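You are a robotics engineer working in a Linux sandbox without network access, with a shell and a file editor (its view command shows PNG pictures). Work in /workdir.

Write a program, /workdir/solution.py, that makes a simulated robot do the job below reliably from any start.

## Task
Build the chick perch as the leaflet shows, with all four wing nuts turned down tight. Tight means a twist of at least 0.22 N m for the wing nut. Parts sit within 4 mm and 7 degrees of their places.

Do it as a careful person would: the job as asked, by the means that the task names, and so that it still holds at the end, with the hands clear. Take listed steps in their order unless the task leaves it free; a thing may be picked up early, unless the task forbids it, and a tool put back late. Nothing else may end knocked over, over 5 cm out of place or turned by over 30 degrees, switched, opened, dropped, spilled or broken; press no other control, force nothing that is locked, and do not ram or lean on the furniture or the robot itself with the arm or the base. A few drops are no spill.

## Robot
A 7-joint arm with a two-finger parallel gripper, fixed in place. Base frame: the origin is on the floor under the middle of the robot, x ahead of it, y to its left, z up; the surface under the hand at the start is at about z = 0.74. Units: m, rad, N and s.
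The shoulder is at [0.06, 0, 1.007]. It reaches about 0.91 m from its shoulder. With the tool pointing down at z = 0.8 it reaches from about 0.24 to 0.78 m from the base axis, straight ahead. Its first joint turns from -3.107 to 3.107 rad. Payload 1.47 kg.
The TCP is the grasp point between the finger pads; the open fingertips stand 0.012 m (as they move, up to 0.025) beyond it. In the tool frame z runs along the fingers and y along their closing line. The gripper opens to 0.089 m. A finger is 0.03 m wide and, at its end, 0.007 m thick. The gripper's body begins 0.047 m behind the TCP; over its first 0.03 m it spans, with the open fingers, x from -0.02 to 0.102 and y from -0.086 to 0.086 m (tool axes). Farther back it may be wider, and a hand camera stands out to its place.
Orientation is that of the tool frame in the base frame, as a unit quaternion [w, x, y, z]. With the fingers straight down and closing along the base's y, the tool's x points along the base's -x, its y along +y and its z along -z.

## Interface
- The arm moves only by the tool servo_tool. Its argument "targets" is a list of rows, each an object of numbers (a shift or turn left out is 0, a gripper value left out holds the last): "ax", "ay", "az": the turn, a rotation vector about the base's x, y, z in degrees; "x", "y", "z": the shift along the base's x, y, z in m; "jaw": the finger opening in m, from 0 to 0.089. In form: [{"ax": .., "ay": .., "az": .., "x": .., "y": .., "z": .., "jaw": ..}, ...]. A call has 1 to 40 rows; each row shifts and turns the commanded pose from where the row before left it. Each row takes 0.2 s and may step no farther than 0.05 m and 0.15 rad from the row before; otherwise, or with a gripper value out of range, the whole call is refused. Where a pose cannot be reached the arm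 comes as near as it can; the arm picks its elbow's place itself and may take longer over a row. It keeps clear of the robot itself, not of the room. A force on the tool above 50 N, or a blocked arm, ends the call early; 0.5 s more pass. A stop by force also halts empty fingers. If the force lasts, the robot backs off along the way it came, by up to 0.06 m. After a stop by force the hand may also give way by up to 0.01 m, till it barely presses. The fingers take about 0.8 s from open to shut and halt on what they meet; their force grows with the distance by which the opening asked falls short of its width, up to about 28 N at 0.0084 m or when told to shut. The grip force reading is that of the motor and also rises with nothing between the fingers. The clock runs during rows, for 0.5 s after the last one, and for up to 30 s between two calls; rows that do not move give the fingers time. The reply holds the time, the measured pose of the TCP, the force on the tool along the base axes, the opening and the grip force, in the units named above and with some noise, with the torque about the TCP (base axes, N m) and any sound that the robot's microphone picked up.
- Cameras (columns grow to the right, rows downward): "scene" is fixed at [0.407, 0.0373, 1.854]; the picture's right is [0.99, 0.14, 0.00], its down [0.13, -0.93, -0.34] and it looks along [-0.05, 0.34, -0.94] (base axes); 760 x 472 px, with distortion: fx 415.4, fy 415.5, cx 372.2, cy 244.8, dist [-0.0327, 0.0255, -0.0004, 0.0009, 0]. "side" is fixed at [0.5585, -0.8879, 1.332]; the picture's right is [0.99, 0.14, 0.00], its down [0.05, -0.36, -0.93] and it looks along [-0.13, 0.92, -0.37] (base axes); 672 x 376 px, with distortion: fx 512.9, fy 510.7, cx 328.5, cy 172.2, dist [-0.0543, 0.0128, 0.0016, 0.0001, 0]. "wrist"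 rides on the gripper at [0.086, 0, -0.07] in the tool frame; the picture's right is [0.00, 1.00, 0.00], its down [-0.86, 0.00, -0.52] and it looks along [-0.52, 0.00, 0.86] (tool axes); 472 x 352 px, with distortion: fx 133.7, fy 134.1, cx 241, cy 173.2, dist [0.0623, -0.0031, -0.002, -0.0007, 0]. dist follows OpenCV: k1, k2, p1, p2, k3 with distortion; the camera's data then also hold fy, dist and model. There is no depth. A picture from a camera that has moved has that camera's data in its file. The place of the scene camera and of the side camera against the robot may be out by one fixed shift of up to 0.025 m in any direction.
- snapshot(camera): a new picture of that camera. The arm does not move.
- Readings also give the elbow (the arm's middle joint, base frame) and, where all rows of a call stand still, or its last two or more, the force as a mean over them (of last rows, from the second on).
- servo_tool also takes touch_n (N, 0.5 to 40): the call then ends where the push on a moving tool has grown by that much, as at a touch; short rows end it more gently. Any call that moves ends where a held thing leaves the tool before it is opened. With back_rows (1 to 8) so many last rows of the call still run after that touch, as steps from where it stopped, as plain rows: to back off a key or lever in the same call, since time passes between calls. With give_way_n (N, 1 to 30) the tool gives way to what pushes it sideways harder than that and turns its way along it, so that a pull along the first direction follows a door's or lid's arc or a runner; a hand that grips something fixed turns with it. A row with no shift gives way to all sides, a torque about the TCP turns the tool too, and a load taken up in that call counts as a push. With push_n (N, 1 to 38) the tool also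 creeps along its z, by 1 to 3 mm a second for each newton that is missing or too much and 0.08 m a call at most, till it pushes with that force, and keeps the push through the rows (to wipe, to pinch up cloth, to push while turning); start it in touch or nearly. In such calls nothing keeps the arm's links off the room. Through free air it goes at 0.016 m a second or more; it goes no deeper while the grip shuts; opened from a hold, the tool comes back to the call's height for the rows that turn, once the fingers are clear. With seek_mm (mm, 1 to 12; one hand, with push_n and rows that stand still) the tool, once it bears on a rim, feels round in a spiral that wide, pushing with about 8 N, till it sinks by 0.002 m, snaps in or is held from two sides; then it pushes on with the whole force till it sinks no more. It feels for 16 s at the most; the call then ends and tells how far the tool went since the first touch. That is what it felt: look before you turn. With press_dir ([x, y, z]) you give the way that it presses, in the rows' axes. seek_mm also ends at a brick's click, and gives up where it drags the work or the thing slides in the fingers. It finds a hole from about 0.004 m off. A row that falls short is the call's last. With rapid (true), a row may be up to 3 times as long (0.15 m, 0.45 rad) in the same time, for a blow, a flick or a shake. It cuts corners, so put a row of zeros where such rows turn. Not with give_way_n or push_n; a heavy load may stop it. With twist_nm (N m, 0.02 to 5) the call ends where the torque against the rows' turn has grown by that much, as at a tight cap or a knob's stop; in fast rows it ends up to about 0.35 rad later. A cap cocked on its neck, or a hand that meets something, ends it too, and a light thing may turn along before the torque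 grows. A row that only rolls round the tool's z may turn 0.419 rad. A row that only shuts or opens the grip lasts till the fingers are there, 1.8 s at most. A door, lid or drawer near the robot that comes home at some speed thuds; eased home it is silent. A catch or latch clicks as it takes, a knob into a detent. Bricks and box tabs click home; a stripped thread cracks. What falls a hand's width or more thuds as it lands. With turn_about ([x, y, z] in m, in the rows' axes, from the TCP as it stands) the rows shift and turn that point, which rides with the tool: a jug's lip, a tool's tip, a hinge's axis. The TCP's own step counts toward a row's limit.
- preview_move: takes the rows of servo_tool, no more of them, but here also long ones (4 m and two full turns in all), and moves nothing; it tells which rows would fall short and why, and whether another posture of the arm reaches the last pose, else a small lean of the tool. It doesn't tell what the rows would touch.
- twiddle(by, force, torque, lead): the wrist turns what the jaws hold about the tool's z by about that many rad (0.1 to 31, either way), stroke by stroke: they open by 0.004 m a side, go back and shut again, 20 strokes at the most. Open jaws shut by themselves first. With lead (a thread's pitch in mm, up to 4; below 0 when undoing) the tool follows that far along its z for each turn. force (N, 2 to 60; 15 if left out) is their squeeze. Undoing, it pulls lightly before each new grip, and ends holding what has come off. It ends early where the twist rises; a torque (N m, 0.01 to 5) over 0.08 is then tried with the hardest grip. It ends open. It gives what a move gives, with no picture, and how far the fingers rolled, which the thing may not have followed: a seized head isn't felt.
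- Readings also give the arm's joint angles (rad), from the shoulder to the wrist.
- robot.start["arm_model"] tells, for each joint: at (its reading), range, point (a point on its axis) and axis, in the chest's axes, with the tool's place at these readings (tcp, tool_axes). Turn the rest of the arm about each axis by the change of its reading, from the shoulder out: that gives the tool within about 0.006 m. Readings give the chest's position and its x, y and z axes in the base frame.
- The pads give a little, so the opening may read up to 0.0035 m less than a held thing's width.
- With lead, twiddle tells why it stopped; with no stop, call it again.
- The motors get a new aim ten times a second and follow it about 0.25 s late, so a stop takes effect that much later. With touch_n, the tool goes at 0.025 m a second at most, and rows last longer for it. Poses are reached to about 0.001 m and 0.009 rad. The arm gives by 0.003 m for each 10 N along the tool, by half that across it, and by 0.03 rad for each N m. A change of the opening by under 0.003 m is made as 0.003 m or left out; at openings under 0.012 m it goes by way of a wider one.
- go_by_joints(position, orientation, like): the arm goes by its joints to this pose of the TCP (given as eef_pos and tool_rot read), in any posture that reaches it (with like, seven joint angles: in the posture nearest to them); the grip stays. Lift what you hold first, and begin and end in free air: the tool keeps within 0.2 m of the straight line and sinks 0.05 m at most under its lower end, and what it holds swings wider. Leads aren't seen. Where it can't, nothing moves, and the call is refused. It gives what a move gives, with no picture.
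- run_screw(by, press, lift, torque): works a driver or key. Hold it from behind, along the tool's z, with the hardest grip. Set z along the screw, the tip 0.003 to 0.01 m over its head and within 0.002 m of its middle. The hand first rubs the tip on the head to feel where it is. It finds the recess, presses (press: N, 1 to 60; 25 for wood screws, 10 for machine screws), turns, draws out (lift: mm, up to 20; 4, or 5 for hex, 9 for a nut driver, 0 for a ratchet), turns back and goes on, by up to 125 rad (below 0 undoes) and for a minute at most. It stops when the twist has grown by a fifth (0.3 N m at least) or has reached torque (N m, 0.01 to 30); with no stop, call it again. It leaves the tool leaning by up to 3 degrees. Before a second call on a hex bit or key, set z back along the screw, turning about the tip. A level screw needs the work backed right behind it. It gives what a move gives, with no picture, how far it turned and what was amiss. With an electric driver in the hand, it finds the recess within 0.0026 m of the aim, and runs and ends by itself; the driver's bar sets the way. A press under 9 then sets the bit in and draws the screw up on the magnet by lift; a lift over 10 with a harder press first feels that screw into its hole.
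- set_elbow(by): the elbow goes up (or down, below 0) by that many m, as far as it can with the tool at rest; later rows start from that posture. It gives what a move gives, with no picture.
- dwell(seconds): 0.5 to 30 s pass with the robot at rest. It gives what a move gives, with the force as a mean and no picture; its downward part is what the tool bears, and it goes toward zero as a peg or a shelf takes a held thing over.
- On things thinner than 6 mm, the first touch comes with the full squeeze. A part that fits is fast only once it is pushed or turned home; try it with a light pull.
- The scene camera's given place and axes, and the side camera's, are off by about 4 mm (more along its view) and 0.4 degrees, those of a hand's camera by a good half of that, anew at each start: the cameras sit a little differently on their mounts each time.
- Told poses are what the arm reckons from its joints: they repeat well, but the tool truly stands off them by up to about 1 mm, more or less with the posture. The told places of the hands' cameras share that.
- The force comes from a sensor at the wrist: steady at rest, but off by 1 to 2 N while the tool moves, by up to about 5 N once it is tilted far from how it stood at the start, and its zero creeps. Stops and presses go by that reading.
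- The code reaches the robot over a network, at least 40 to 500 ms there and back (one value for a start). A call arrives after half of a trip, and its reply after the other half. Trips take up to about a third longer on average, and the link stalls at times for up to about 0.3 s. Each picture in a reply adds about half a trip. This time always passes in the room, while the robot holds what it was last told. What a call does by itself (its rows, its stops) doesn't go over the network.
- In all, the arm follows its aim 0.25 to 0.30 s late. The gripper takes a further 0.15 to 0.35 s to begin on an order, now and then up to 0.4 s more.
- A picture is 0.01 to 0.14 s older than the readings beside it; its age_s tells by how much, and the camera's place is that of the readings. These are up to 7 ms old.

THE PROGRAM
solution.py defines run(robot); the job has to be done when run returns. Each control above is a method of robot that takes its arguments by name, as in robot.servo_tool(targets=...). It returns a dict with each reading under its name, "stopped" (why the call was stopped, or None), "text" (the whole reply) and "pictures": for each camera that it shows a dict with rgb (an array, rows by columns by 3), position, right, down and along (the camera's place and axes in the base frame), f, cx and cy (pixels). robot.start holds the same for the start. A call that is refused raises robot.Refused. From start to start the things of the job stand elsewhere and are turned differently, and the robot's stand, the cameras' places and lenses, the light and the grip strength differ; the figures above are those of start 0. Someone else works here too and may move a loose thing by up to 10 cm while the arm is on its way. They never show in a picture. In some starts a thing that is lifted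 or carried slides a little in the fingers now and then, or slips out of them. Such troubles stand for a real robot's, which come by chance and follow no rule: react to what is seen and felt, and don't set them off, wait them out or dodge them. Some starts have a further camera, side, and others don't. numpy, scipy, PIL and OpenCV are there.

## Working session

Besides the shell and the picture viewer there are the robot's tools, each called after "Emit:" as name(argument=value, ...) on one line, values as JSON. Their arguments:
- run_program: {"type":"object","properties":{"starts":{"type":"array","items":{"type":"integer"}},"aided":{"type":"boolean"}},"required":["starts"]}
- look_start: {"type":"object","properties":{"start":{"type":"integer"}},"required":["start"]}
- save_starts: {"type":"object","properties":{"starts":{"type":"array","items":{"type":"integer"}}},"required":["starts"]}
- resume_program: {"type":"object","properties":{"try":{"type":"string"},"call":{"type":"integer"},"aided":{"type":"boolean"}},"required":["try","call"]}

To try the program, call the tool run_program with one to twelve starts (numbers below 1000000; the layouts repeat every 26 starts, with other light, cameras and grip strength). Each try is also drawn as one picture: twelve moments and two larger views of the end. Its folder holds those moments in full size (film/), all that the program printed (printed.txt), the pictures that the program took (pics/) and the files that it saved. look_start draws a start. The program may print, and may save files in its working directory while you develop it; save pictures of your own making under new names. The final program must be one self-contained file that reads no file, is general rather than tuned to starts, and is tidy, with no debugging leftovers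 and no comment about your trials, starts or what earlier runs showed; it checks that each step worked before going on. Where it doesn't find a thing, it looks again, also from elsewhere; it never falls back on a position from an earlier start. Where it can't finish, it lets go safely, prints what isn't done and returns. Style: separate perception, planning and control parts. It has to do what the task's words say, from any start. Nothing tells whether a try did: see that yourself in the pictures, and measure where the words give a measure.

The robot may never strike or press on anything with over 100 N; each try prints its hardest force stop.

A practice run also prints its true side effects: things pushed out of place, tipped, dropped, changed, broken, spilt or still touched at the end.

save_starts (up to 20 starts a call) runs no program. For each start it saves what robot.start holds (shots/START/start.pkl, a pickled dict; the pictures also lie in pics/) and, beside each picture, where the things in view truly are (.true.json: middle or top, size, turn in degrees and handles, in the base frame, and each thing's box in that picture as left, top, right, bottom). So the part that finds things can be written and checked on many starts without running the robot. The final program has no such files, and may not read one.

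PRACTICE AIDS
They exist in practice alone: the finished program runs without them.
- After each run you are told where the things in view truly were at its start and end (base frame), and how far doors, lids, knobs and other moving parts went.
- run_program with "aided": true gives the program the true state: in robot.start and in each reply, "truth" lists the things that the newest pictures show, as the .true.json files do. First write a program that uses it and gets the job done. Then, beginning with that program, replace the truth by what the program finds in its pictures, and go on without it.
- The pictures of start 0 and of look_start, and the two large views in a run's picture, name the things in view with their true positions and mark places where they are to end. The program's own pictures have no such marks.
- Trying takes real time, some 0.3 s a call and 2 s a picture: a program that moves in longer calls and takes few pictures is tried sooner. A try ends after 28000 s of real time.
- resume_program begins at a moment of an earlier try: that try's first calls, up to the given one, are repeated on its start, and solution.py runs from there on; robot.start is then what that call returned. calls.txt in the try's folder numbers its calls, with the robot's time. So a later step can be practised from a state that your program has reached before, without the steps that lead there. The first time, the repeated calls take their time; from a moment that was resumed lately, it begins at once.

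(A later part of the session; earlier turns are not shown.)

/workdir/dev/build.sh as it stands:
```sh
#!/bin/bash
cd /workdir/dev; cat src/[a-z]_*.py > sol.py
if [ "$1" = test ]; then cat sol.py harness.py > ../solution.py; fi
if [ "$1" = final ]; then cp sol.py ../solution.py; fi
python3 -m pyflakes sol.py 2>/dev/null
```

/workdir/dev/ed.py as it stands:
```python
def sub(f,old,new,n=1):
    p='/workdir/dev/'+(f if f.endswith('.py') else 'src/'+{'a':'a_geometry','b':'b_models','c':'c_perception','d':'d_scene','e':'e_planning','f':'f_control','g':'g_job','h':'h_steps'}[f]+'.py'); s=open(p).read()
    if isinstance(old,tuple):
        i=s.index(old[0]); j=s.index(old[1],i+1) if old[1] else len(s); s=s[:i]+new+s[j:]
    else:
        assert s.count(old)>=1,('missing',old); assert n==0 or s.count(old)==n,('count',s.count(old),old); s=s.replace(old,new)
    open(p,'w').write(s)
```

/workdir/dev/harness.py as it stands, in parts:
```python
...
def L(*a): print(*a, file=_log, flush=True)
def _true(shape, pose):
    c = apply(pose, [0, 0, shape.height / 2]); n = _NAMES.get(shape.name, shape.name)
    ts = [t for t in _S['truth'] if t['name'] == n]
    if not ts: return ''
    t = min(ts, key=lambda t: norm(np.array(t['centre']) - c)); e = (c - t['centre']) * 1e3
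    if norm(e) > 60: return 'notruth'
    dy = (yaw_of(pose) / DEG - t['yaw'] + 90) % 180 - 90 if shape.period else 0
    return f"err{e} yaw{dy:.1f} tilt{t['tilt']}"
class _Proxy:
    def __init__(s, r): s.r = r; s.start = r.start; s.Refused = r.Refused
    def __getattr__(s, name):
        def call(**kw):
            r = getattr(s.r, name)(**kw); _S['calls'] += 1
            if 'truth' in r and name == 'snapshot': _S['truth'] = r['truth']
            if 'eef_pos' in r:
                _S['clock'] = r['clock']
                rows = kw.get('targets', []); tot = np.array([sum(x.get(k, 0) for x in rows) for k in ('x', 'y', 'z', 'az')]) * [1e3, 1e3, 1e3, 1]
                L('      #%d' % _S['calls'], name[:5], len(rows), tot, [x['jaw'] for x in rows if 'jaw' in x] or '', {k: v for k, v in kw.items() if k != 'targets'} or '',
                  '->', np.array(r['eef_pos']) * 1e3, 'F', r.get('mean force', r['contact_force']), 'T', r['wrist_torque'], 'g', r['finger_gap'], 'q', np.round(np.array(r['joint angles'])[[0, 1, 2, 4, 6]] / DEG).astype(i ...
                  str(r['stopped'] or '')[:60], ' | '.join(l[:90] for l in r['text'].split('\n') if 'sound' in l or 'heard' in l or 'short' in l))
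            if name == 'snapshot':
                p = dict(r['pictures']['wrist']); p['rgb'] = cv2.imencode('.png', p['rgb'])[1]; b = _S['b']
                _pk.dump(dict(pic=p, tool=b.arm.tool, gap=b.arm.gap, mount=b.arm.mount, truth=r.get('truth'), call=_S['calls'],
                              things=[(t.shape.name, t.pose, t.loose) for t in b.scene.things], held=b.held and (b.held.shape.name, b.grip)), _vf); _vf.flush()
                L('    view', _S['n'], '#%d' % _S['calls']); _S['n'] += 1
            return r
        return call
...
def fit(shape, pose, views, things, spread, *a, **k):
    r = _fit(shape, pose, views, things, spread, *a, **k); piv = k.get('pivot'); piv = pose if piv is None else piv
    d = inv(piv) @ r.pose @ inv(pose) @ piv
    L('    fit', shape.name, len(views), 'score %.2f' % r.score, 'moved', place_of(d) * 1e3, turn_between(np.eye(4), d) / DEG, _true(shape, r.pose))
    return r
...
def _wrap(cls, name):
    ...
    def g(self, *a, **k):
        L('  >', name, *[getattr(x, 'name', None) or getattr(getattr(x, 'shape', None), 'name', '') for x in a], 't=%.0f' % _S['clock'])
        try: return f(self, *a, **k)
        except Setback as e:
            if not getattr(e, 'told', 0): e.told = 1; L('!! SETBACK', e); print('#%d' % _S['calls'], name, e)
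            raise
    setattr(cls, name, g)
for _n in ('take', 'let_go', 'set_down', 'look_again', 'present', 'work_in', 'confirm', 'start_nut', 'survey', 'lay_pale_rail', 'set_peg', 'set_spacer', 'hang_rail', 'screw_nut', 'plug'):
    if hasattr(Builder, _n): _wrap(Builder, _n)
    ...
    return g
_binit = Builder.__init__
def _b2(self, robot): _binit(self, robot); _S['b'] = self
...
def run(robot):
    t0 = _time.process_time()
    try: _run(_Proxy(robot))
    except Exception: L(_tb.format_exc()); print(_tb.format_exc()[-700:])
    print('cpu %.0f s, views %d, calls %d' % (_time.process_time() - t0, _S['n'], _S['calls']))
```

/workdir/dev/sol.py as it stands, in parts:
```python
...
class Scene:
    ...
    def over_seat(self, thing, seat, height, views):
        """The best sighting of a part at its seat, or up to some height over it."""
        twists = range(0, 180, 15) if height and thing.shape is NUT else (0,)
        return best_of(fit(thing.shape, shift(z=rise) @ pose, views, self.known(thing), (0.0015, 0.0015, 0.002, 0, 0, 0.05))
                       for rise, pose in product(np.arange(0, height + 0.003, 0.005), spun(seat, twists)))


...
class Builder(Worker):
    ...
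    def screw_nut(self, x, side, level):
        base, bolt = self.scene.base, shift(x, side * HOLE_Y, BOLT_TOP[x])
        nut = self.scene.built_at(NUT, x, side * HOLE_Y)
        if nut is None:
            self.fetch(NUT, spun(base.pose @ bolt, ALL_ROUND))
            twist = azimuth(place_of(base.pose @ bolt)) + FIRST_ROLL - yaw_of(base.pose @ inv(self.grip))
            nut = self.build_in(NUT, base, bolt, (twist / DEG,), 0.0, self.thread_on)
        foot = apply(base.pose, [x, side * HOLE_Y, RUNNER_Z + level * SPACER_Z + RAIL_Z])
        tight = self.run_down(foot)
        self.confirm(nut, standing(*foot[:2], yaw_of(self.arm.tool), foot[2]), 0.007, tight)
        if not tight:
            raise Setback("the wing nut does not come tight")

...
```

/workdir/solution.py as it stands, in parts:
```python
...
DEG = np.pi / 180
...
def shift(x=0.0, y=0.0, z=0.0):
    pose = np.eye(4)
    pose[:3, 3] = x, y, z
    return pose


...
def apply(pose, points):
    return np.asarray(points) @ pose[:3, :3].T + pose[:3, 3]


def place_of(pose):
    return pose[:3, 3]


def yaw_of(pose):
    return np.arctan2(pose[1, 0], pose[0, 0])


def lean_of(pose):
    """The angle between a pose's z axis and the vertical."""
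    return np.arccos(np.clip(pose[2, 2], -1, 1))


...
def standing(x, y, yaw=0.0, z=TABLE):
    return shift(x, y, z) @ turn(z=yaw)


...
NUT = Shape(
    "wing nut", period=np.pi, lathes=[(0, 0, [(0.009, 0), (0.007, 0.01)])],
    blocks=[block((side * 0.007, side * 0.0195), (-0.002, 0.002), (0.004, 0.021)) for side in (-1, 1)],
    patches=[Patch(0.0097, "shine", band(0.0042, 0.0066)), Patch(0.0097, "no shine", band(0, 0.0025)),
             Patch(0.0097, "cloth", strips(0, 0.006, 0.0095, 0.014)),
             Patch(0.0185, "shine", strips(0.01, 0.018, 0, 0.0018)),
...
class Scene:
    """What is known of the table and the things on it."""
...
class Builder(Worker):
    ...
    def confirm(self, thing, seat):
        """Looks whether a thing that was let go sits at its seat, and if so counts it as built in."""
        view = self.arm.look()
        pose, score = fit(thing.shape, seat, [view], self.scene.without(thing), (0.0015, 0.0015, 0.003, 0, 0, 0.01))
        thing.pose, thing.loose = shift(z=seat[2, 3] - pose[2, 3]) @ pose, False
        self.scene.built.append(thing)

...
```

```bash
cd /workdir/dev; python3 - <<'EOF'
from ed import sub
sub('d','twists = range(0, 180, 15) if height and thing.shape is NUT else (0,)','twists = range(0, 180, 15) if thing.shape is NUT else (0,)')
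sub('h','self.confirm(nut, standing(*foot[:2], yaw_of(self.arm.tool), foot[2]), 0.007, tight)','self.confirm(nut, shift(*foot), 0.007, tight)')
sub('harness.py',("for _n in ('take'","_binit ="),'''for _n in ('take', 'let_go', 'set_down', 'locate', 'hunt', 'drag_out', 'fetch', 'present', 'work_in', 'confirm', 'thread_on', 'run_down', 'recover', 'survey', 'lay_pale_rail', 'set_peg', 'set_spacer', 'hang_rail', 'screw_nut', 'plug'):
    _wrap(Builder, _n)
_transfer = transfer
def transfer(*a, **k):
    g = _transfer(*a, **k)
    if g is not None: L('    grasp cost %.1f open %.0f lean %.0f' % (g.cost, g.opening * 1e3, np.arccos(min(1, -g.tool[2, 2])) / DEG))
    return g
def _quiet(cls, name, tag):
    f = getattr(cls, name)
    def g(self, thing, *a, **k):
        _S['quiet'] = 1; r = f(self, thing, *a, **k); _S['quiet'] = 0
        L('    ' + tag, thing.shape.name, 'score %.2f' % r.score, 'at', apply(r.pose, thing.shape.middle) * 1e3, 'lean %.0f' % (lean_of(r.pose) / DEG),
          *(['off', (place_of(r.pose) - place_of(a[0])) * 1e3, len(a[2])] if tag == 'SEAT' else []), _true(thing.shape, r.pose))
        return r
    setattr(cls, name, g)
_quiet(Scene, 'over_seat', 'SEAT'); _quiet(Scene, 'search', 'SEARCH')
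_gone = Scene.gone_from
def _g2(self, view):
    r = _gone(self, view)
    for t in r: L('!! GONE', t.shape.name, _true(t.shape, t.pose))
    return r
Scene.gone_from = _g2
''')
sub('harness.py',"    L('    fit', shape.name","    if not _S.get('quiet'): L('    fit', shape.name")
sub('harness.py',"e.told = 1; L('!! SETBACK', e); print('#%d' % _S['calls'], name, e)","e.told = 1; L('!! SETBACK', e); print('#%d' % _S['calls'], str(e).replace('the ', '')[:44])")
sub('harness.py',"            r = getattr(s.r, name)(**kw); _S['calls'] += 1\n","            r = _chaos(s.r, name, kw) or getattr(s.r, name)(**kw); _S['calls'] += 1\n")
sub('harness.py',"class _Proxy:","def _chaos(robot, name, kw): return None\nclass _Proxy:")
sub('harness.py',"    except Exception: L(_tb","    except Exception: L(_tb")
EOF
./build.sh test; python3 -c "
import ast;ast.parse(open('/workdir/solution.py').read())"; python3 t2.py 024_start135 023_start20 2>&1 | tail -5
```

```text
024_start135 pale 0:0.00|-  stai 0:0.00|-  mirr 0:0.00|-  cup 0:0.00|-  spac 0:0.00|-  peg 0:0.00|-  wing 0:0.00|-  leaf [0.18 0.19] -0 MISS ['pale rail', 'stained rail', 'stained rail', 'spacer', 'spacer', 'spacer', 'spacer', 'spacer', 'spacer', 'peg', 'peg', 'cup', 'mirror', 'wing nut', 'wing nut', 'wing nut'] [-0.23 -0.62] [0.5  0.62] 8s
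023_start20 pale 0:0.00|-  stai 0:0.00|-  mirr 0:0.00|-  cup 0:0.00|-  spac 0:0.00|-  peg 0:0.00|-  wing 0:0.00|-  leaf [0.22 0.27] -0 MISS ['pale rail', 'stained rail', 'stained rail', 'spacer', 'spacer', 'spacer', 'spacer', 'spacer', 'spacer', 'peg', 'peg', 'cup', 'mirror', 'wing nut', 'wing nut', 'wing nut'] [-0.23 -0.63] [0.51 0.63] 8s
```

```bash
cd /workdir/dev; wc -l src/*.py; cat build.sh; cat harness.py; cat t2.py
```

```text
   135 src/a_geometry.py
   310 src/b_models.py
   425 src/c_perception.py
   222 src/d_scene.py
   317 src/e_planning.py
   113 src/f_control.py
   298 src/g_job.py
   275 src/h_steps.py
  2095 total
#!/bin/bash
cd /workdir/dev; cat src/[a-z]_*.py > sol.py
if [ "$1" = test ]; then cat sol.py harness.py > ../solution.py; fi
if [ "$1" = final ]; then cp sol.py ../solution.py; fi
python3 -m pyflakes sol.py 2>/dev/null


# ---- test harness (not part of the program) ----
import pickle as _pk, time as _time, traceback as _tb
np.set_printoptions(precision=1, suppress=True, linewidth=200)
_log = open('log.txt', 'w'); _vf = open('views.pkl', 'wb'); _S = dict(n=0, calls=0, truth=[], b=None, clock=0)
_NAMES = {'spacer': 'round spacer', 'peg': 'wooden peg', 'cup': 'treat cup', 'mirror': 'small mirror'}
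def L(*a): print(*a, file=_log, flush=True)
def _true(shape, pose):
    c = apply(pose, [0, 0, shape.height / 2]); n = _NAMES.get(shape.name, shape.name)
    ts = [t for t in _S['truth'] if t['name'] == n]
    if not ts: return ''
    t = min(ts, key=lambda t: norm(np.array(t['centre']) - c)); e = (c - t['centre']) * 1e3
    if norm(e) > 60: return 'notruth'
    dy = (yaw_of(pose) / DEG - t['yaw'] + 90) % 180 - 90 if shape.period else 0
    return f"err{e} yaw{dy:.1f} tilt{t['tilt']}"
def _chaos(robot, name, kw): return None
class _Proxy:
    def __init__(s, r): s.r = r; s.start = r.start; s.Refused = r.Refused
    def __getattr__(s, name):
        def call(**kw):
            r = _chaos(s.r, name, kw) or getattr(s.r, name)(**kw); _S['calls'] += 1
            if 'truth' in r and name == 'snapshot': _S['truth'] = r['truth']
            if 'eef_pos' in r:
                _S['clock'] = r['clock']
                rows = kw.get('targets', []); tot = np.array([sum(x.get(k, 0) for x in rows) for k in ('x', 'y', 'z', 'az')]) * [1e3, 1e3, 1e3, 1]
                L('      #%d' % _S['calls'], name[:5], len(rows), tot, [x['jaw'] for x in rows if 'jaw' in x] or '', {k: v for k, v in kw.items() if k != 'targets'} or '',
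                  '->', np.array(r['eef_pos']) * 1e3, 'F', r.get('mean force', r['contact_force']), 'T', r['wrist_torque'], 'g', r['finger_gap'], 'q', np.round(np.array(r['joint angles'])[[0, 1, 2, 4, 6]] / DEG).astype(int),
                  str(r['stopped'] or '')[:60], ' | '.join(l[:90] for l in r['text'].split('\n') if 'sound' in l or 'heard' in l or 'short' in l))
            if name == 'snapshot':
                p = dict(r['pictures']['wrist']); p['rgb'] = cv2.imencode('.png', p['rgb'])[1]; b = _S['b']
                _pk.dump(dict(pic=p, tool=b.arm.tool, gap=b.arm.gap, mount=b.arm.mount, truth=r.get('truth'), call=_S['calls'],
                              things=[(t.shape.name, t.pose, t.loose) for t in b.scene.things], held=b.held and (b.held.shape.name, b.grip)), _vf); _vf.flush()
                L('    view', _S['n'], '#%d' % _S['calls']); _S['n'] += 1
            return r
        return call
_fit = fit
def fit(shape, pose, views, things, spread, *a, **k):
    r = _fit(shape, pose, views, things, spread, *a, **k); piv = k.get('pivot'); piv = pose if piv is None else piv
    d = inv(piv) @ r.pose @ inv(pose) @ piv
    if not _S.get('quiet'): L('    fit', shape.name, len(views), 'score %.2f' % r.score, 'moved', place_of(d) * 1e3, turn_between(np.eye(4), d) / DEG, _true(shape, r.pose))
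    return r
_sightings = Scene.sightings
def _s2(self, shape, *a, **k):
    r = _sightings(self, shape, *a, **k); L('    spot', shape.name, [round(float(x.score), 2) for x in r[:8]]); return r
Scene.sightings = _s2
def _wrap(cls, name):
    f = getattr(cls, name)
    def g(self, *a, **k):
        L('  >', name, *[getattr(x, 'name', None) or getattr(getattr(x, 'shape', None), 'name', '') for x in a], 't=%.0f' % _S['clock'])
        try: return f(self, *a, **k)
        except Setback as e:
            if not getattr(e, 'told', 0): e.told = 1; L('!! SETBACK', e); print('#%d' % _S['calls'], str(e).replace('the ', '')[:44])
            raise
    setattr(cls, name, g)
for _n in ('take', 'let_go', 'set_down', 'locate', 'hunt', 'drag_out', 'fetch', 'present', 'work_in', 'confirm', 'thread_on', 'run_down', 'recover', 'survey', 'lay_pale_rail', 'set_peg', 'set_spacer', 'hang_rail', 'screw_nut', 'plug'):
    _wrap(Builder, _n)
_transfer = transfer
def transfer(*a, **k):
    g = _transfer(*a, **k)
    if g is not None: L('    grasp cost %.1f open %.0f lean %.0f' % (g.cost, g.opening * 1e3, np.arccos(min(1, -g.tool[2, 2])) / DEG))
    return g
def _quiet(cls, name, tag):
    f = getattr(cls, name)
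    def g(self, thing, *a, **k):
        _S['quiet'] = 1; r = f(self, thing, *a, **k); _S['quiet'] = 0
        L('    ' + tag, thing.shape.name, 'score %.2f' % r.score, 'at', apply(r.pose, thing.shape.middle) * 1e3, 'lean %.0f' % (lean_of(r.pose) / DEG),
          *(['off', (place_of(r.pose) - place_of(a[0])) * 1e3, len(a[2])] if tag == 'SEAT' else []), _true(thing.shape, r.pose))
        return r
    setattr(cls, name, g)
_quiet(Scene, 'over_seat', 'SEAT'); _quiet(Scene, 'search', 'SEARCH')
_gone = Scene.gone_from
def _g2(self, view):
    r = _gone(self, view)
    for t in r: L('!! GONE', t.shape.name, _true(t.shape, t.pose))
    return r
Scene.gone_from = _g2
_binit = Builder.__init__
def _b2(self, robot): _binit(self, robot); _S['b'] = self
Builder.__init__ = _b2
_run = run
def run(robot):
    t0 = _time.process_time()
    try: _run(_Proxy(robot))
    except Exception: L(_tb.format_exc()); print(_tb.format_exc()[-700:])
    print('cpu %.0f s, views %d, calls %d' % (_time.process_time() - t0, _S['n'], _S['calls']))
from vw import *
import lay,time
def surv(key):
    if isinstance(key,int):
        vs,B,tr=survey(key); print([t for t,_,_ in vs][:3],len(vs)) if 0 else 0
        return [View(p,T,0.089,np.eye(4)) for tag,T,p in vs],key
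    R=recs(key); n=next((i for i,r in enumerate(R) if any(l for _,_,l in r['things'])),len(R)); return [view(r,np.eye(4)) for r in R[:n]],int(key.split('start')[1])
def run(key):
    V,s=surv(key); t0=time.time(); sc=Scene(); sc.trace_table(V[:6])
    for shape in (BASE,LEAFLET):
        f=sc.sightings(shape,V[:6],sc.middle,.7,sc.things)
        if f: sc.add(shape,f[0].pose)
    sc.base=sc.things[1]; sc.move_base(fit(BASE,sc.base.pose,V[:6],[],(0.01,0.01,0,0,0,0.05),(5,4,3,2)).pose)
    sc.move_base(fit(BASE,sc.base.pose,V[6:],[],(0.01,0.01,0.001,0,0,0.05),(5,4,3,2,1.5,1.5),calibrate=True).pose)
    m=inv(V[6].told)@V[6].camera
    for v in V: v.camera=v.told@m
    out=[]; o=sc.sightings
    def s2(shape,*a,**k):
        n=KIT[shape]; r=o(shape,*a[:4],n+1)
        out.append('%s %d:%s|%s'%(shape.name[:4],len(r[:n]),'%.2f'%min([x.score for x in r[:n]] or [0]),'%.2f'%r[n].score if len(r)>n else '-')); return r[:n]
    sc.sightings=s2; sc.take_stock(V)
    miss=[t.shape.name for t in lay.things(s)[2:] if min([norm((t.place-u.place)[:2]) for u in sc.loose(t.shape)] or [1])>0.005]
    T=apply(inv(sc.base.pose)@sc.table[0],np.c_[sc.table[1]*[[1,1],[1,-1],[-1,-1],[-1,1]],[0]*4]); lf=inv(sc.base.pose)@sc.things[2].pose; out.append('leaf %s %.0f'%(place_of(lf)[:2].round(2),yaw_of(lf)/DEG) if sc.things[2].shape is LEAFLET else 'NOLEAF')
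    print(key,'  '.join(out),'MISS',miss,T.min(0)[:2].round(2),T.max(0)[:2].round(2),'%.0fs'%(time.time()-t0),flush=True)
    return sc,V
if __name__=='__main__':
    for k in sys.argv[1:] or ['023_start20','023_start1','021_start6']+SS: run(int(k) if str(k).isdigit() else k)
```

```bash
cd /workdir/dev; cat src/a_geometry.py src/b_models.py
```

```text
"""Builds the chick perch with one arm and the camera on its hand.

The parts of this file: geometry, models (kit and hand), perception, planning, control, the job.
Poses are 4 x 4 matrices in the robot's base frame; units are m, rad and N.
"""
from collections import namedtuple
from contextlib import suppress
from functools import lru_cache, partial
from heapq import heappop, heappush
from itertools import product, tee

import cv2
import numpy as np
from scipy import ndimage
from scipy.spatial.transform import Rotation

# ======================================================================================
# Geometry
# ======================================================================================

TABLE = 0.74
SHOULDER = np.array([0.06, 0.0, 1.007])
UP = np.array([0.0, 0.0, 1.0])
DEG = np.pi / 180
inv = np.linalg.inv
norm = np.linalg.norm


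def shift(x=0.0, y=0.0, z=0.0):
    pose = np.eye(4)
    pose[:3, 3] = x, y, z
    return pose


def turn(x=0.0, y=0.0, z=0.0):
    """The pose turned by a rotation vector."""
    pose = np.eye(4)
    pose[:3, :3] = cv2.Rodrigues(np.array([x, y, z], float))[0]
    return pose


def nudge(step):
    """The pose given by three shifts and a rotation vector."""
    return shift(*step[:3]) @ turn(*step[3:])


def apply(pose, points):
    return np.asarray(points) @ pose[:3, :3].T + pose[:3, 3]


def place_of(pose):
    return pose[:3, 3]


def yaw_of(pose):
    return np.arctan2(pose[1, 0], pose[0, 0])


def lean_of(pose):
    """The angle between a pose's z axis and the vertical."""
    return np.arccos(np.clip(pose[2, 2], -1, 1))


def turn_between(start, end):
    return Rotation.from_matrix(end[:3, :3] @ start[:3, :3].T).as_rotvec()


def step_between(start, end):
    return np.r_[place_of(end) - place_of(start), turn_between(start, end)]


def stepped(pose, step):
    return shift(*step[:3]) @ turned_about(pose, place_of(pose), step[3:])


def pieces(step, length=0.045, swing=0.14):
    """A step cut into equal ones that are no longer and turn no farther than given."""
    count = int(max(1, np.ceil(norm(step[:3]) / length), np.ceil(norm(step[3:]) / swing)))
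    return [step / count] * count


def turned_about(pose, point, rotation):
    """The pose turned about a point by a rotation vector in the base's axes."""
    return shift(*point) @ turn(*rotation) @ shift(*-np.asarray(point)) @ pose


def standing(x, y, yaw=0.0, z=TABLE):
    return shift(x, y, z) @ turn(z=yaw)


def spun(pose, twists):
    """A pose turned about its own z axis by each of some numbers of degrees."""
    return [pose @ turn(z=twist * DEG) for twist in twists]


def azimuth(point):
    return np.arctan2(point[1] - SHOULDER[1], point[0] - SHOULDER[0])


def away_at(point):
    """The level direction away from the robot at a point."""
    return turn(z=azimuth(point))[:3, 0]


def hand_down(point, heading, tilt=0.0):
    """A tool pose with the fingers down and the camera towards heading; tilt raises the camera."""
    return standing(point[0], point[1], heading, point[2]) @ turn(y=-tilt) @ turn(x=np.pi)


def way_out(tool):
    """The steepest direction in which open fingers come off what is between them."""
    way = UP - tool[2, 1] * tool[:3, 1]
    return way / norm(way)


def to_polar(tool):
    """A tool pose as radius, azimuth, height, roll from the outward direction and two leans."""
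    point = place_of(tool)
    local = turn(z=-azimuth(point)) @ tool
    axis = np.cross(-UP, local[:3, 2])
    lean = axis * np.arccos(np.clip(-local[2, 2], -1, 1)) / max(norm(axis), 1e-9)
    roll = yaw_of(turn(*-lean) @ local)
    return np.array([norm((point - SHOULDER)[:2]), azimuth(point), point[2], roll, lean[0], lean[1]])


def from_polar(polar):
    radius, bearing, height, roll, lean_x, lean_y = polar
    return (standing(SHOULDER[0], SHOULDER[1], bearing, height) @ shift(radius)
            @ turn(lean_x, lean_y) @ turn(z=roll) @ turn(x=np.pi))


def line(start, end):
    """Evenly spaced poses on the straight way, without its start."""
    steps = pieces(step_between(start, end))
    return [stepped(start, step * (index + 1)) for index, step in enumerate(steps)]
# ======================================================================================
# Models: the kit and the hand
# ======================================================================================

Solid = namedtuple("Solid", "middle half round")
Patch = namedtuple("Patch", "height cue region")


def block(xs, ys, zs, round=False):
    low, high = np.min([xs, ys, zs], axis=1), np.max([xs, ys, zs], axis=1)
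    return Solid((low + high) / 2, (high - low) / 2, round)


def distance_to(solid, points, grounded=False):
    """Signed distance of points from a solid; a grounded one reaches down without end."""
    offset = points - solid.middle
    over = np.abs(offset) - solid.half
    if grounded:
        over[..., 2] = offset[..., 2] - solid.half[2]
    if solid.round:
        over = np.stack([np.hypot(offset[..., 0], offset[..., 1]) - solid.half[0], over[..., 2]], -1)
    return norm(np.maximum(over, 0), axis=-1) + np.minimum(over.max(-1), 0)


def skin(solid, spacing):
    """Points all over a solid's surface."""
    grid = np.stack(np.meshgrid(*[np.linspace(-1, 1, int(np.ceil(2 * half / spacing)) + 1)
                                  for half in solid.half]), -1).reshape(-1, 3)
    grid = grid[np.abs(grid).max(1) == 1]
    if solid.round:
        grid[:, :2] *= (np.abs(grid[:, :2]).max(1) / np.maximum(norm(grid[:, :2], axis=1), 1e-9))[:, None]
    return solid.middle + grid * solid.half


def circle(radius):
    """Outward and tangent unit vectors round a level circle."""
    angles = np.linspace(0, 2 * np.pi, int(max(12, radius / 0.0003)), endpoint=False)
    outward = np.stack([np.cos(angles), np.sin(angles), 0 * angles], 1)
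    return outward, np.cross(UP, outward)


def plate_edges(half, corners):
    """Rows of point, tangent and outward vector along both rims of an upright plate."""
    for face in (-half, half):
        rim = np.insert(np.array(corners), 1, face, axis=1)
        for start, end in zip(rim, rim[1:]):
            count = int(max(1, norm(end - start) / 0.002))
            points = start + (np.arange(count)[:, None] + 0.5) / count * (end - start)
            outward = (points - rim.mean(0)) / 0.02 + [0, 0.3 * np.sign(face), 0]
            yield np.hstack([points, 0 * points + (end - start) / norm(end - start), outward])


class Shape:
    """A kind of thing, with its foot at z = 0.

    blocks are boxes, lathes are (x, y, [(radius, z), ...]) from the bottom up, holes are (x, y, z, radius),
    and a socket is the half width of a square hole in the middle of the top.
    plates, as (half thickness, [(x, z), ...]), give the true edges where the blocks only come near them.
    patches tell how it looks from above, and period is the turn after which it looks the same (0: round).
    leans are the turns about its x axis, in degrees, at which it lies still.
    """

    def __init__(self, name, blocks=(), lathes=(), plates=(), holes=(), socket=0.0,
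                 patches=(), period=0.0, sharp=True, leans=(0,)):
        self.name, self.lathes, self.patches, self.period, self.sharp = name, lathes, patches, period, sharp
        self.leans = np.array(leans) * DEG
        self.solids = list(blocks)
        for x, y, profile in lathes:
            for (r0, z0), (r1, z1) in zip(profile, profile[1:]):
                if z1 > z0:
                    radius = (r0 + r1) / 2
                    self.solids.append(block((x - radius, x + radius), (y - radius, y + radius), (z0, z1), True))
        self.skins = [skin(solid, 0.008) for solid in self.solids]
        self.skin = np.vstack(self.skins)
        self.core = np.vstack([skin(solid._replace(half=0.7 * solid.half), 0.008) for solid in self.solids])
        self.height = self.skin[:, 2].max()
        self.radius = norm(self.skin[:, :2], axis=1).max()
        self.middle = self.height / 2 * UP
        self.creases = ([edge for plate in plates for edge in plate_edges(*plate)]
                        or [edge for solid in blocks for edge in self.block_edges(solid)])
        for x, y, z, radius in holes:
            outward, tangent = circle(radius)
            self.creases.append(np.hstack([[x, y, z] + radius * outward, tangent, 0 * outward + (UP if z else -UP)]))
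        if socket:
            for quarter, along in product(range(4), np.linspace(-0.8, 0.8, 5)):
                side = turn(z=quarter * np.pi / 2)[:3, :3]
                self.creases.append(np.r_[side @ [socket, along * socket, self.height], side[:, 1], UP][None])

    def holds(self, points):
        return np.min([distance_to(solid, points) for solid in self.solids], axis=0) < 0

    def block_edges(self, solid):
        for axis in range(3):
            along, side, other = np.roll(np.eye(3), -axis, axis=0)
            count = int(max(2, solid.half[axis] / 0.0015))
            steps = ((np.arange(count) + 0.5) / count * 2 - 1)[:, None]
            for first in (side, -side):
                for second in (other, -other):
                    points = solid.middle + (first + second + steps * along) * solid.half
                    seam = self.holds(points + 2e-4 * (first - second)) | self.holds(points + 2e-4 * (second - first))
                    yield np.hstack([points, 0 * points + along, 0 * points + 0.3 * (first + second)])[~seam]

    def outline(self, eye):
        """Rows of point, tangent and outward vector for the edges that may show from eye."""
        edges = list(self.creases)
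        for x, y, profile in self.lathes:
            seen = eye - [x, y, 0]
            closed = np.array([(0, profile[0][1]), *profile, (0, profile[-1][1])], float)
            normals = np.diff(closed, axis=0)[:, ::-1] * [1, -1]
            normals /= norm(normals, axis=1, keepdims=True)
            for (radius, z), below, above in zip(profile, normals, normals[1:]):
                outward, tangent = circle(radius)
                points = radius * outward + z * UP
                facing = [((seen - points) * (n[0] * outward + n[1] * UP)).sum(1) > 0 for n in (below, above)]
                shows = (facing[0] != facing[1]) | (facing[0] & (below @ above < 0.5) & self.sharp)
                edges.append(np.hstack([points + [x, y, 0], tangent, outward])[shows])
            for (r0, z0), (r1, z1) in zip(profile, profile[1:]):
                cosine = (r0 + (r1 - r0) * (seen[2] - z0) / (z1 - z0)) / norm(seen[:2]) if z1 > z0 else 1
                if abs(cosine) < 1:
                    count = int(max(1, (z1 - z0) / 0.002))
                    steps = (np.arange(count)[:, None] + 0.5) / count
                    for angle in np.arctan2(seen[1], seen[0]) + np.arccos(cosine) * np.array([-1, 1]):
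                        outward = np.array([np.cos(angle), np.sin(angle), 0])
                        way = (r1 - r0) * outward + (z1 - z0) * UP
                        points = [x, y, z0] + r0 * outward + steps * way
                        edges.append(np.hstack([points, 0 * points + way / norm(way), 0 * points + outward]))
        return np.vstack(edges)


def band(inner, outer):
    return lambda x, y: (np.hypot(x, y) >= inner) & (np.hypot(x, y) < outer)


def strips(x_near, x_far, y_near, y_far):
    """A rectangle with its mirror images about both axes."""
    return lambda x, y: (abs(x) >= x_near) & (abs(x) < x_far) & (abs(y) >= y_near) & (abs(y) < y_far)


def area(x_low, x_high, y_far):
    return lambda x, y: (x > x_low) & (x < x_high) & (abs(y) < y_far)


HOLE_Y = 0.125                          # bolts, peg holes and rail holes lie this far from the middle
NOTCH_X, FRONT_X, REAR_X = -0.085, 0.0, 0.085
NOTCH_Z, RUNNER_Z = 0.030, 0.038
RAIL_Z, SPACER_Z = 0.019, 0.045
RAIL_HOLE = 0.0051                      # the radius at its rim
BOLT_TOP = {FRONT_X: 0.1078, REAR_X: 0.1528}
STUB = 0.0165                           # of the cup and the mirror
PEG_HEAD = 0.037                        # the head begins this far above the peg's tip


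def rail(name, cue, socket=0.0):
    return Shape(name, [block((-0.165, 0.165), (-0.017, 0.017), (0, RAIL_Z))], period=np.pi, leans=(0, 90),
                 holes=[(x, 0, z, RAIL_HOLE) for x in (-HOLE_Y, HOLE_Y) for z in (0, RAIL_Z)], socket=socket,
                 patches=[Patch(RAIL_Z, cue, strips(0, 0.11, 0, 0.013)),
                          Patch(RAIL_Z, cue, strips(0.135, 0.16, 0, 0.013)),
                          Patch(RAIL_Z, "no " + cue, strips(0, 0.16, 0.021, 0.027)),
                          Patch(RAIL_Z, "no " + cue, strips(0.17, 0.18, 0, 0.013))])


BASE = Shape(
    "base", period=2 * np.pi,
    blocks=[block(xs, (side * 0.0805, side * 0.1695), (0, top)) for side in (-1, 1)
            for xs, top in (((-0.125, -0.103), RUNNER_Z), ((-0.103, -0.067), NOTCH_Z), ((-0.067, 0.125), RUNNER_Z))]
    + [block((-0.002, 0.087), (-0.0805, 0.0805), (0, RUNNER_Z))],
    lathes=[(x, y, [(0.003, RUNNER_Z), (0.003, top)]) for x, top in BOLT_TOP.items() for y in (-HOLE_Y, HOLE_Y)],
    holes=[(NOTCH_X, y, NOTCH_Z, 0.004) for y in (-HOLE_Y, HOLE_Y)],
    patches=[Patch(RUNNER_Z, "pale", strips(0, 0.12, 0.085, 0.165)),
             Patch(RUNNER_Z, "pale", area(0.003, 0.082, 0.08)),
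             Patch(RUNNER_Z, "no pale", area(-0.125, -0.008, 0.075)),
             Patch(RUNNER_Z, "no pale", area(0.093, 0.125, 0.075)),
             Patch(RUNNER_Z, "no pale", strips(0.13, 0.15, 0.085, 0.165))])
PALE_RAIL = rail("pale rail", "pale")
STAINED_RAIL = rail("stained rail", "stain", 0.0055)
RAILS = (PALE_RAIL, STAINED_RAIL)
SPACER = Shape(
    "spacer", leans=(0, 90),
    lathes=[(0, 0, [(0.0175, 0), (0.0175, SPACER_Z)])], holes=[(0, 0, z, 0.0046) for z in (0, SPACER_Z)],
    patches=[Patch(SPACER_Z, "pale", band(0.007, 0.0155)), Patch(SPACER_Z, "no pale", band(0, 0.0035)),
             Patch(SPACER_Z, "no pale", band(0.021, 0.026))])
PEG = Shape(
    "peg", sharp=False, leans=(0, 82),
    lathes=[(0, 0, [(0.0038, 0), (0.0038, PEG_HEAD), (0.0075, PEG_HEAD), (0.0095, 0.043), (0.0095, 0.049), (0.0075, 0.055)])],
    patches=[Patch(0.051, "stain", band(0, 0.007)), Patch(0.051, "no stain", band(0.012, 0.017))])
WING = np.array([(0.01, 0.0008), (0.0185, 0.0105), (0.0194, 0.0175), (0.0164, 0.0206), (0.012, 0.02), (0.0066, 0.0098)])
NUT = Shape(
    "wing nut", period=np.pi, leans=(0, 101, 115, 180),
    lathes=[(0, 0, [(0.009, 0), (0.007, 0.01)])], holes=[(0, 0, 0.01, 0.0036)],
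    blocks=[block(side * np.array(xs), (-0.002, 0.002), zs) for side in (-1, 1)
            for xs, zs in (((0.008, 0.0135), (0.005, 0.013)), ((0.012, 0.0192), (0.0115, 0.0204)))],
    plates=[(0.002, WING * [side, 1]) for side in (-1, 1)],
    patches=[Patch(0.0097, "shine", band(0.0042, 0.0066)), Patch(0.0097, "no shine", band(0, 0.0025)),
             Patch(0.0097, "cloth", strips(0, 0.006, 0.0095, 0.014)),
             Patch(0.0185, "shine", strips(0.01, 0.018, 0, 0.0018)),
             Patch(0.0185, "no shine", strips(0.01, 0.02, 0.0035, 0.007))])
CUP = Shape(
    "cup", sharp=False, leans=(0, 48, 85, 180), blocks=[block((-0.005, 0.005), (-0.005, 0.005), (0, STUB))],
    lathes=[(0, 0, [(0.019, STUB), (0.0203, 0.025), (0.0217, 0.034), (0.023, 0.043), (0.021, 0.043), (0.02, 0.036)])],
    patches=[Patch(0.04, "red", band(0, 0.02)), Patch(0.04, "no red", band(0.026, 0.032))])
MIRROR = Shape(
    "mirror", period=np.pi, leans=(0, 90),
    blocks=[block((-0.028, 0.028), (-0.006, 0.006), (STUB, 0.087)), block((-0.005, 0.005), (-0.005, 0.005), (0, STUB))],
    patches=[Patch(0.087, "yellow", strips(0, 0.025, 0, 0.004)), Patch(0.087, "no yellow", strips(0, 0.025, 0.009, 0.015)),
             Patch(0.087, "no yellow", strips(0.031, 0.037, 0, 0.005))])
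HOLDER = Shape("holder", [block((-0.026, 0.026), (-0.1, 0.138), (0, 0.04))])     # about the cup's socket
LEAFLET = Shape(                                                                 # about the middle of its foot
    "leaflet", period=2 * np.pi,
    blocks=[block((0.025 * step - 0.01, 0.2), (-0.225, 0.225), (0, 0.045 * (step + 1))) for step in range(6)],
    patches=[Patch(0.0, "cloth", area(-0.025, -0.005, 0.2)), Patch(0.02, "no cloth", area(0.004, 0.024, 0.21)),
             Patch(0.12, "paper", area(0.045, 0.09, 0.21)),
             Patch(0.06, "no paper", lambda x, y: (abs(x - 0.033) < 0.015) & (abs(abs(y) - 0.24) < 0.015))])
ROBOT_FOOT = Shape("robot", lathes=[(0, 0, [(0.085, 0), (0.085, 0.33)])])
SOCKET_Z = 0.023                        # the cup's and the mirror's foot in the holder

WIDE_OPEN = 0.089
CAMERA = shift(0.086, 0, -0.07)         # the camera's place in the tool frame


def fingertip(gap):
    """How far the fingertips stand beyond the TCP; the fingers swing on a parallel linkage."""
    return np.sqrt(0.055 ** 2 - (gap / 2 - 0.009035) ** 2) - 0.02984


def finger_solids(gap):
    tip, face = fingertip(gap), gap / 2
    solids = []
    for side in (-1, 1):
        for half_x, inner, outer, near, far in ((0.016, 0, 0.0068, 0, 0.043), (0.009, 0, 0.0135, 0.009, 0.043),
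                                                (0.009, -0.003, 0.026, 0.043, 0.056),
                                                (0.009, 0.005, 0.0415, 0.056, 0.08)):
            solids.append(block((-half_x, half_x), (side * (face + inner), side * (face + outer)),
                                (tip - near, tip - far)))
    return solids


BODY_SKIN = np.vstack([skin(solid, spacing) for solid, spacing in (
    (block((-0.03, 0.03), (-0.054, 0.054), (-0.047, -0.07)), 0.007),
    (block((-0.038, 0.038), (-0.054, 0.054), (-0.07, -0.15)), 0.02),
    (block((-0.06, -0.036), (-0.016, 0.016), (-0.083, -0.122)), 0.013),
    (block((0.072, 0.107), (-0.013, 0.013), (-0.064, -0.1)), 0.012),
    (block((0.035, 0.075), (-0.013, 0.013), (-0.085, -0.125)), 0.02),
    (block((-0.05, 0.05), (-0.05, 0.05), (-0.15, -0.3), True), 0.035))])


@lru_cache(maxsize=None)
def hand_skin(gap):
    return np.vstack([BODY_SKIN] + [skin(solid, 0.006) for solid in finger_solids(gap)])


class Thing:
    """One thing in the room. It is loose until it has been built in."""

    def __init__(self, shape, pose, loose=False):
        self.shape, self.pose, self.loose = shape, pose, loose
        self.lost = False               # its pose is only a guess
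        self.astray = False             # it has been lost at some time, or has not gone to its seat
        self.tries = 0                  # how often it has been chosen
        self.shunned = []               # tool poses at which taking it has failed

    @property
    def place(self):
        return place_of(self.pose)

    @property
    def middle(self):
        return apply(self.pose, self.shape.middle)

    @property
    def top(self):
        return apply(self.pose, self.shape.skin)[:, 2].max()

    def lose(self):
        self.lost = self.astray = True


def distances(points, things, far=0.03):
    """For each point, up to far, the distance to the nearest thing; what stands counts down to the table."""
    least = np.full(len(points), far)
    for thing in things:
        local = apply(inv(thing.pose), points)
        upright = thing.pose[2, 2] > 0.98
        near = (local[:, 2] < thing.shape.height + far) & (np.hypot(*local.T[:2]) < thing.shape.radius + far)
        if near.any():
            gaps = [distance_to(solid, local[near], upright) for solid in thing.shape.solids]
            least[near] = np.min([least[near], *gaps], axis=0)
    return least


class Relief:
    """A map of the heights of things over a floor, each grown by a margin."""

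    CELL, REACH = 0.003, 1.3

    def __init__(self, things, floor=TABLE, margin=0.0):
        self.heights = np.full([int(2 * self.REACH / self.CELL)] * 2, floor, np.float32)
        solids = [apply(thing.pose, points) for thing in things for points in thing.shape.skins]
        for points in sorted(solids, key=lambda points: points[:, 2].max()):
            outline, top = cv2.convexHull(self.cells(points)), max(floor, points[:, 2].max() + margin)
            cv2.fillConvexPoly(self.heights, outline, top)
            if margin:
                cv2.polylines(self.heights, [outline], True, top, 2 * round(margin / self.CELL))

    def cells(self, points):
        return np.round((points[..., :2] + self.REACH) / self.CELL).astype(np.int32).clip(0, len(self.heights) - 1)

    def lack(self, points):
        """How far each point would have to rise to be clear."""
        cells = self.cells(points)
        return self.heights[cells[..., 1], cells[..., 0]] - points[..., 2]
```

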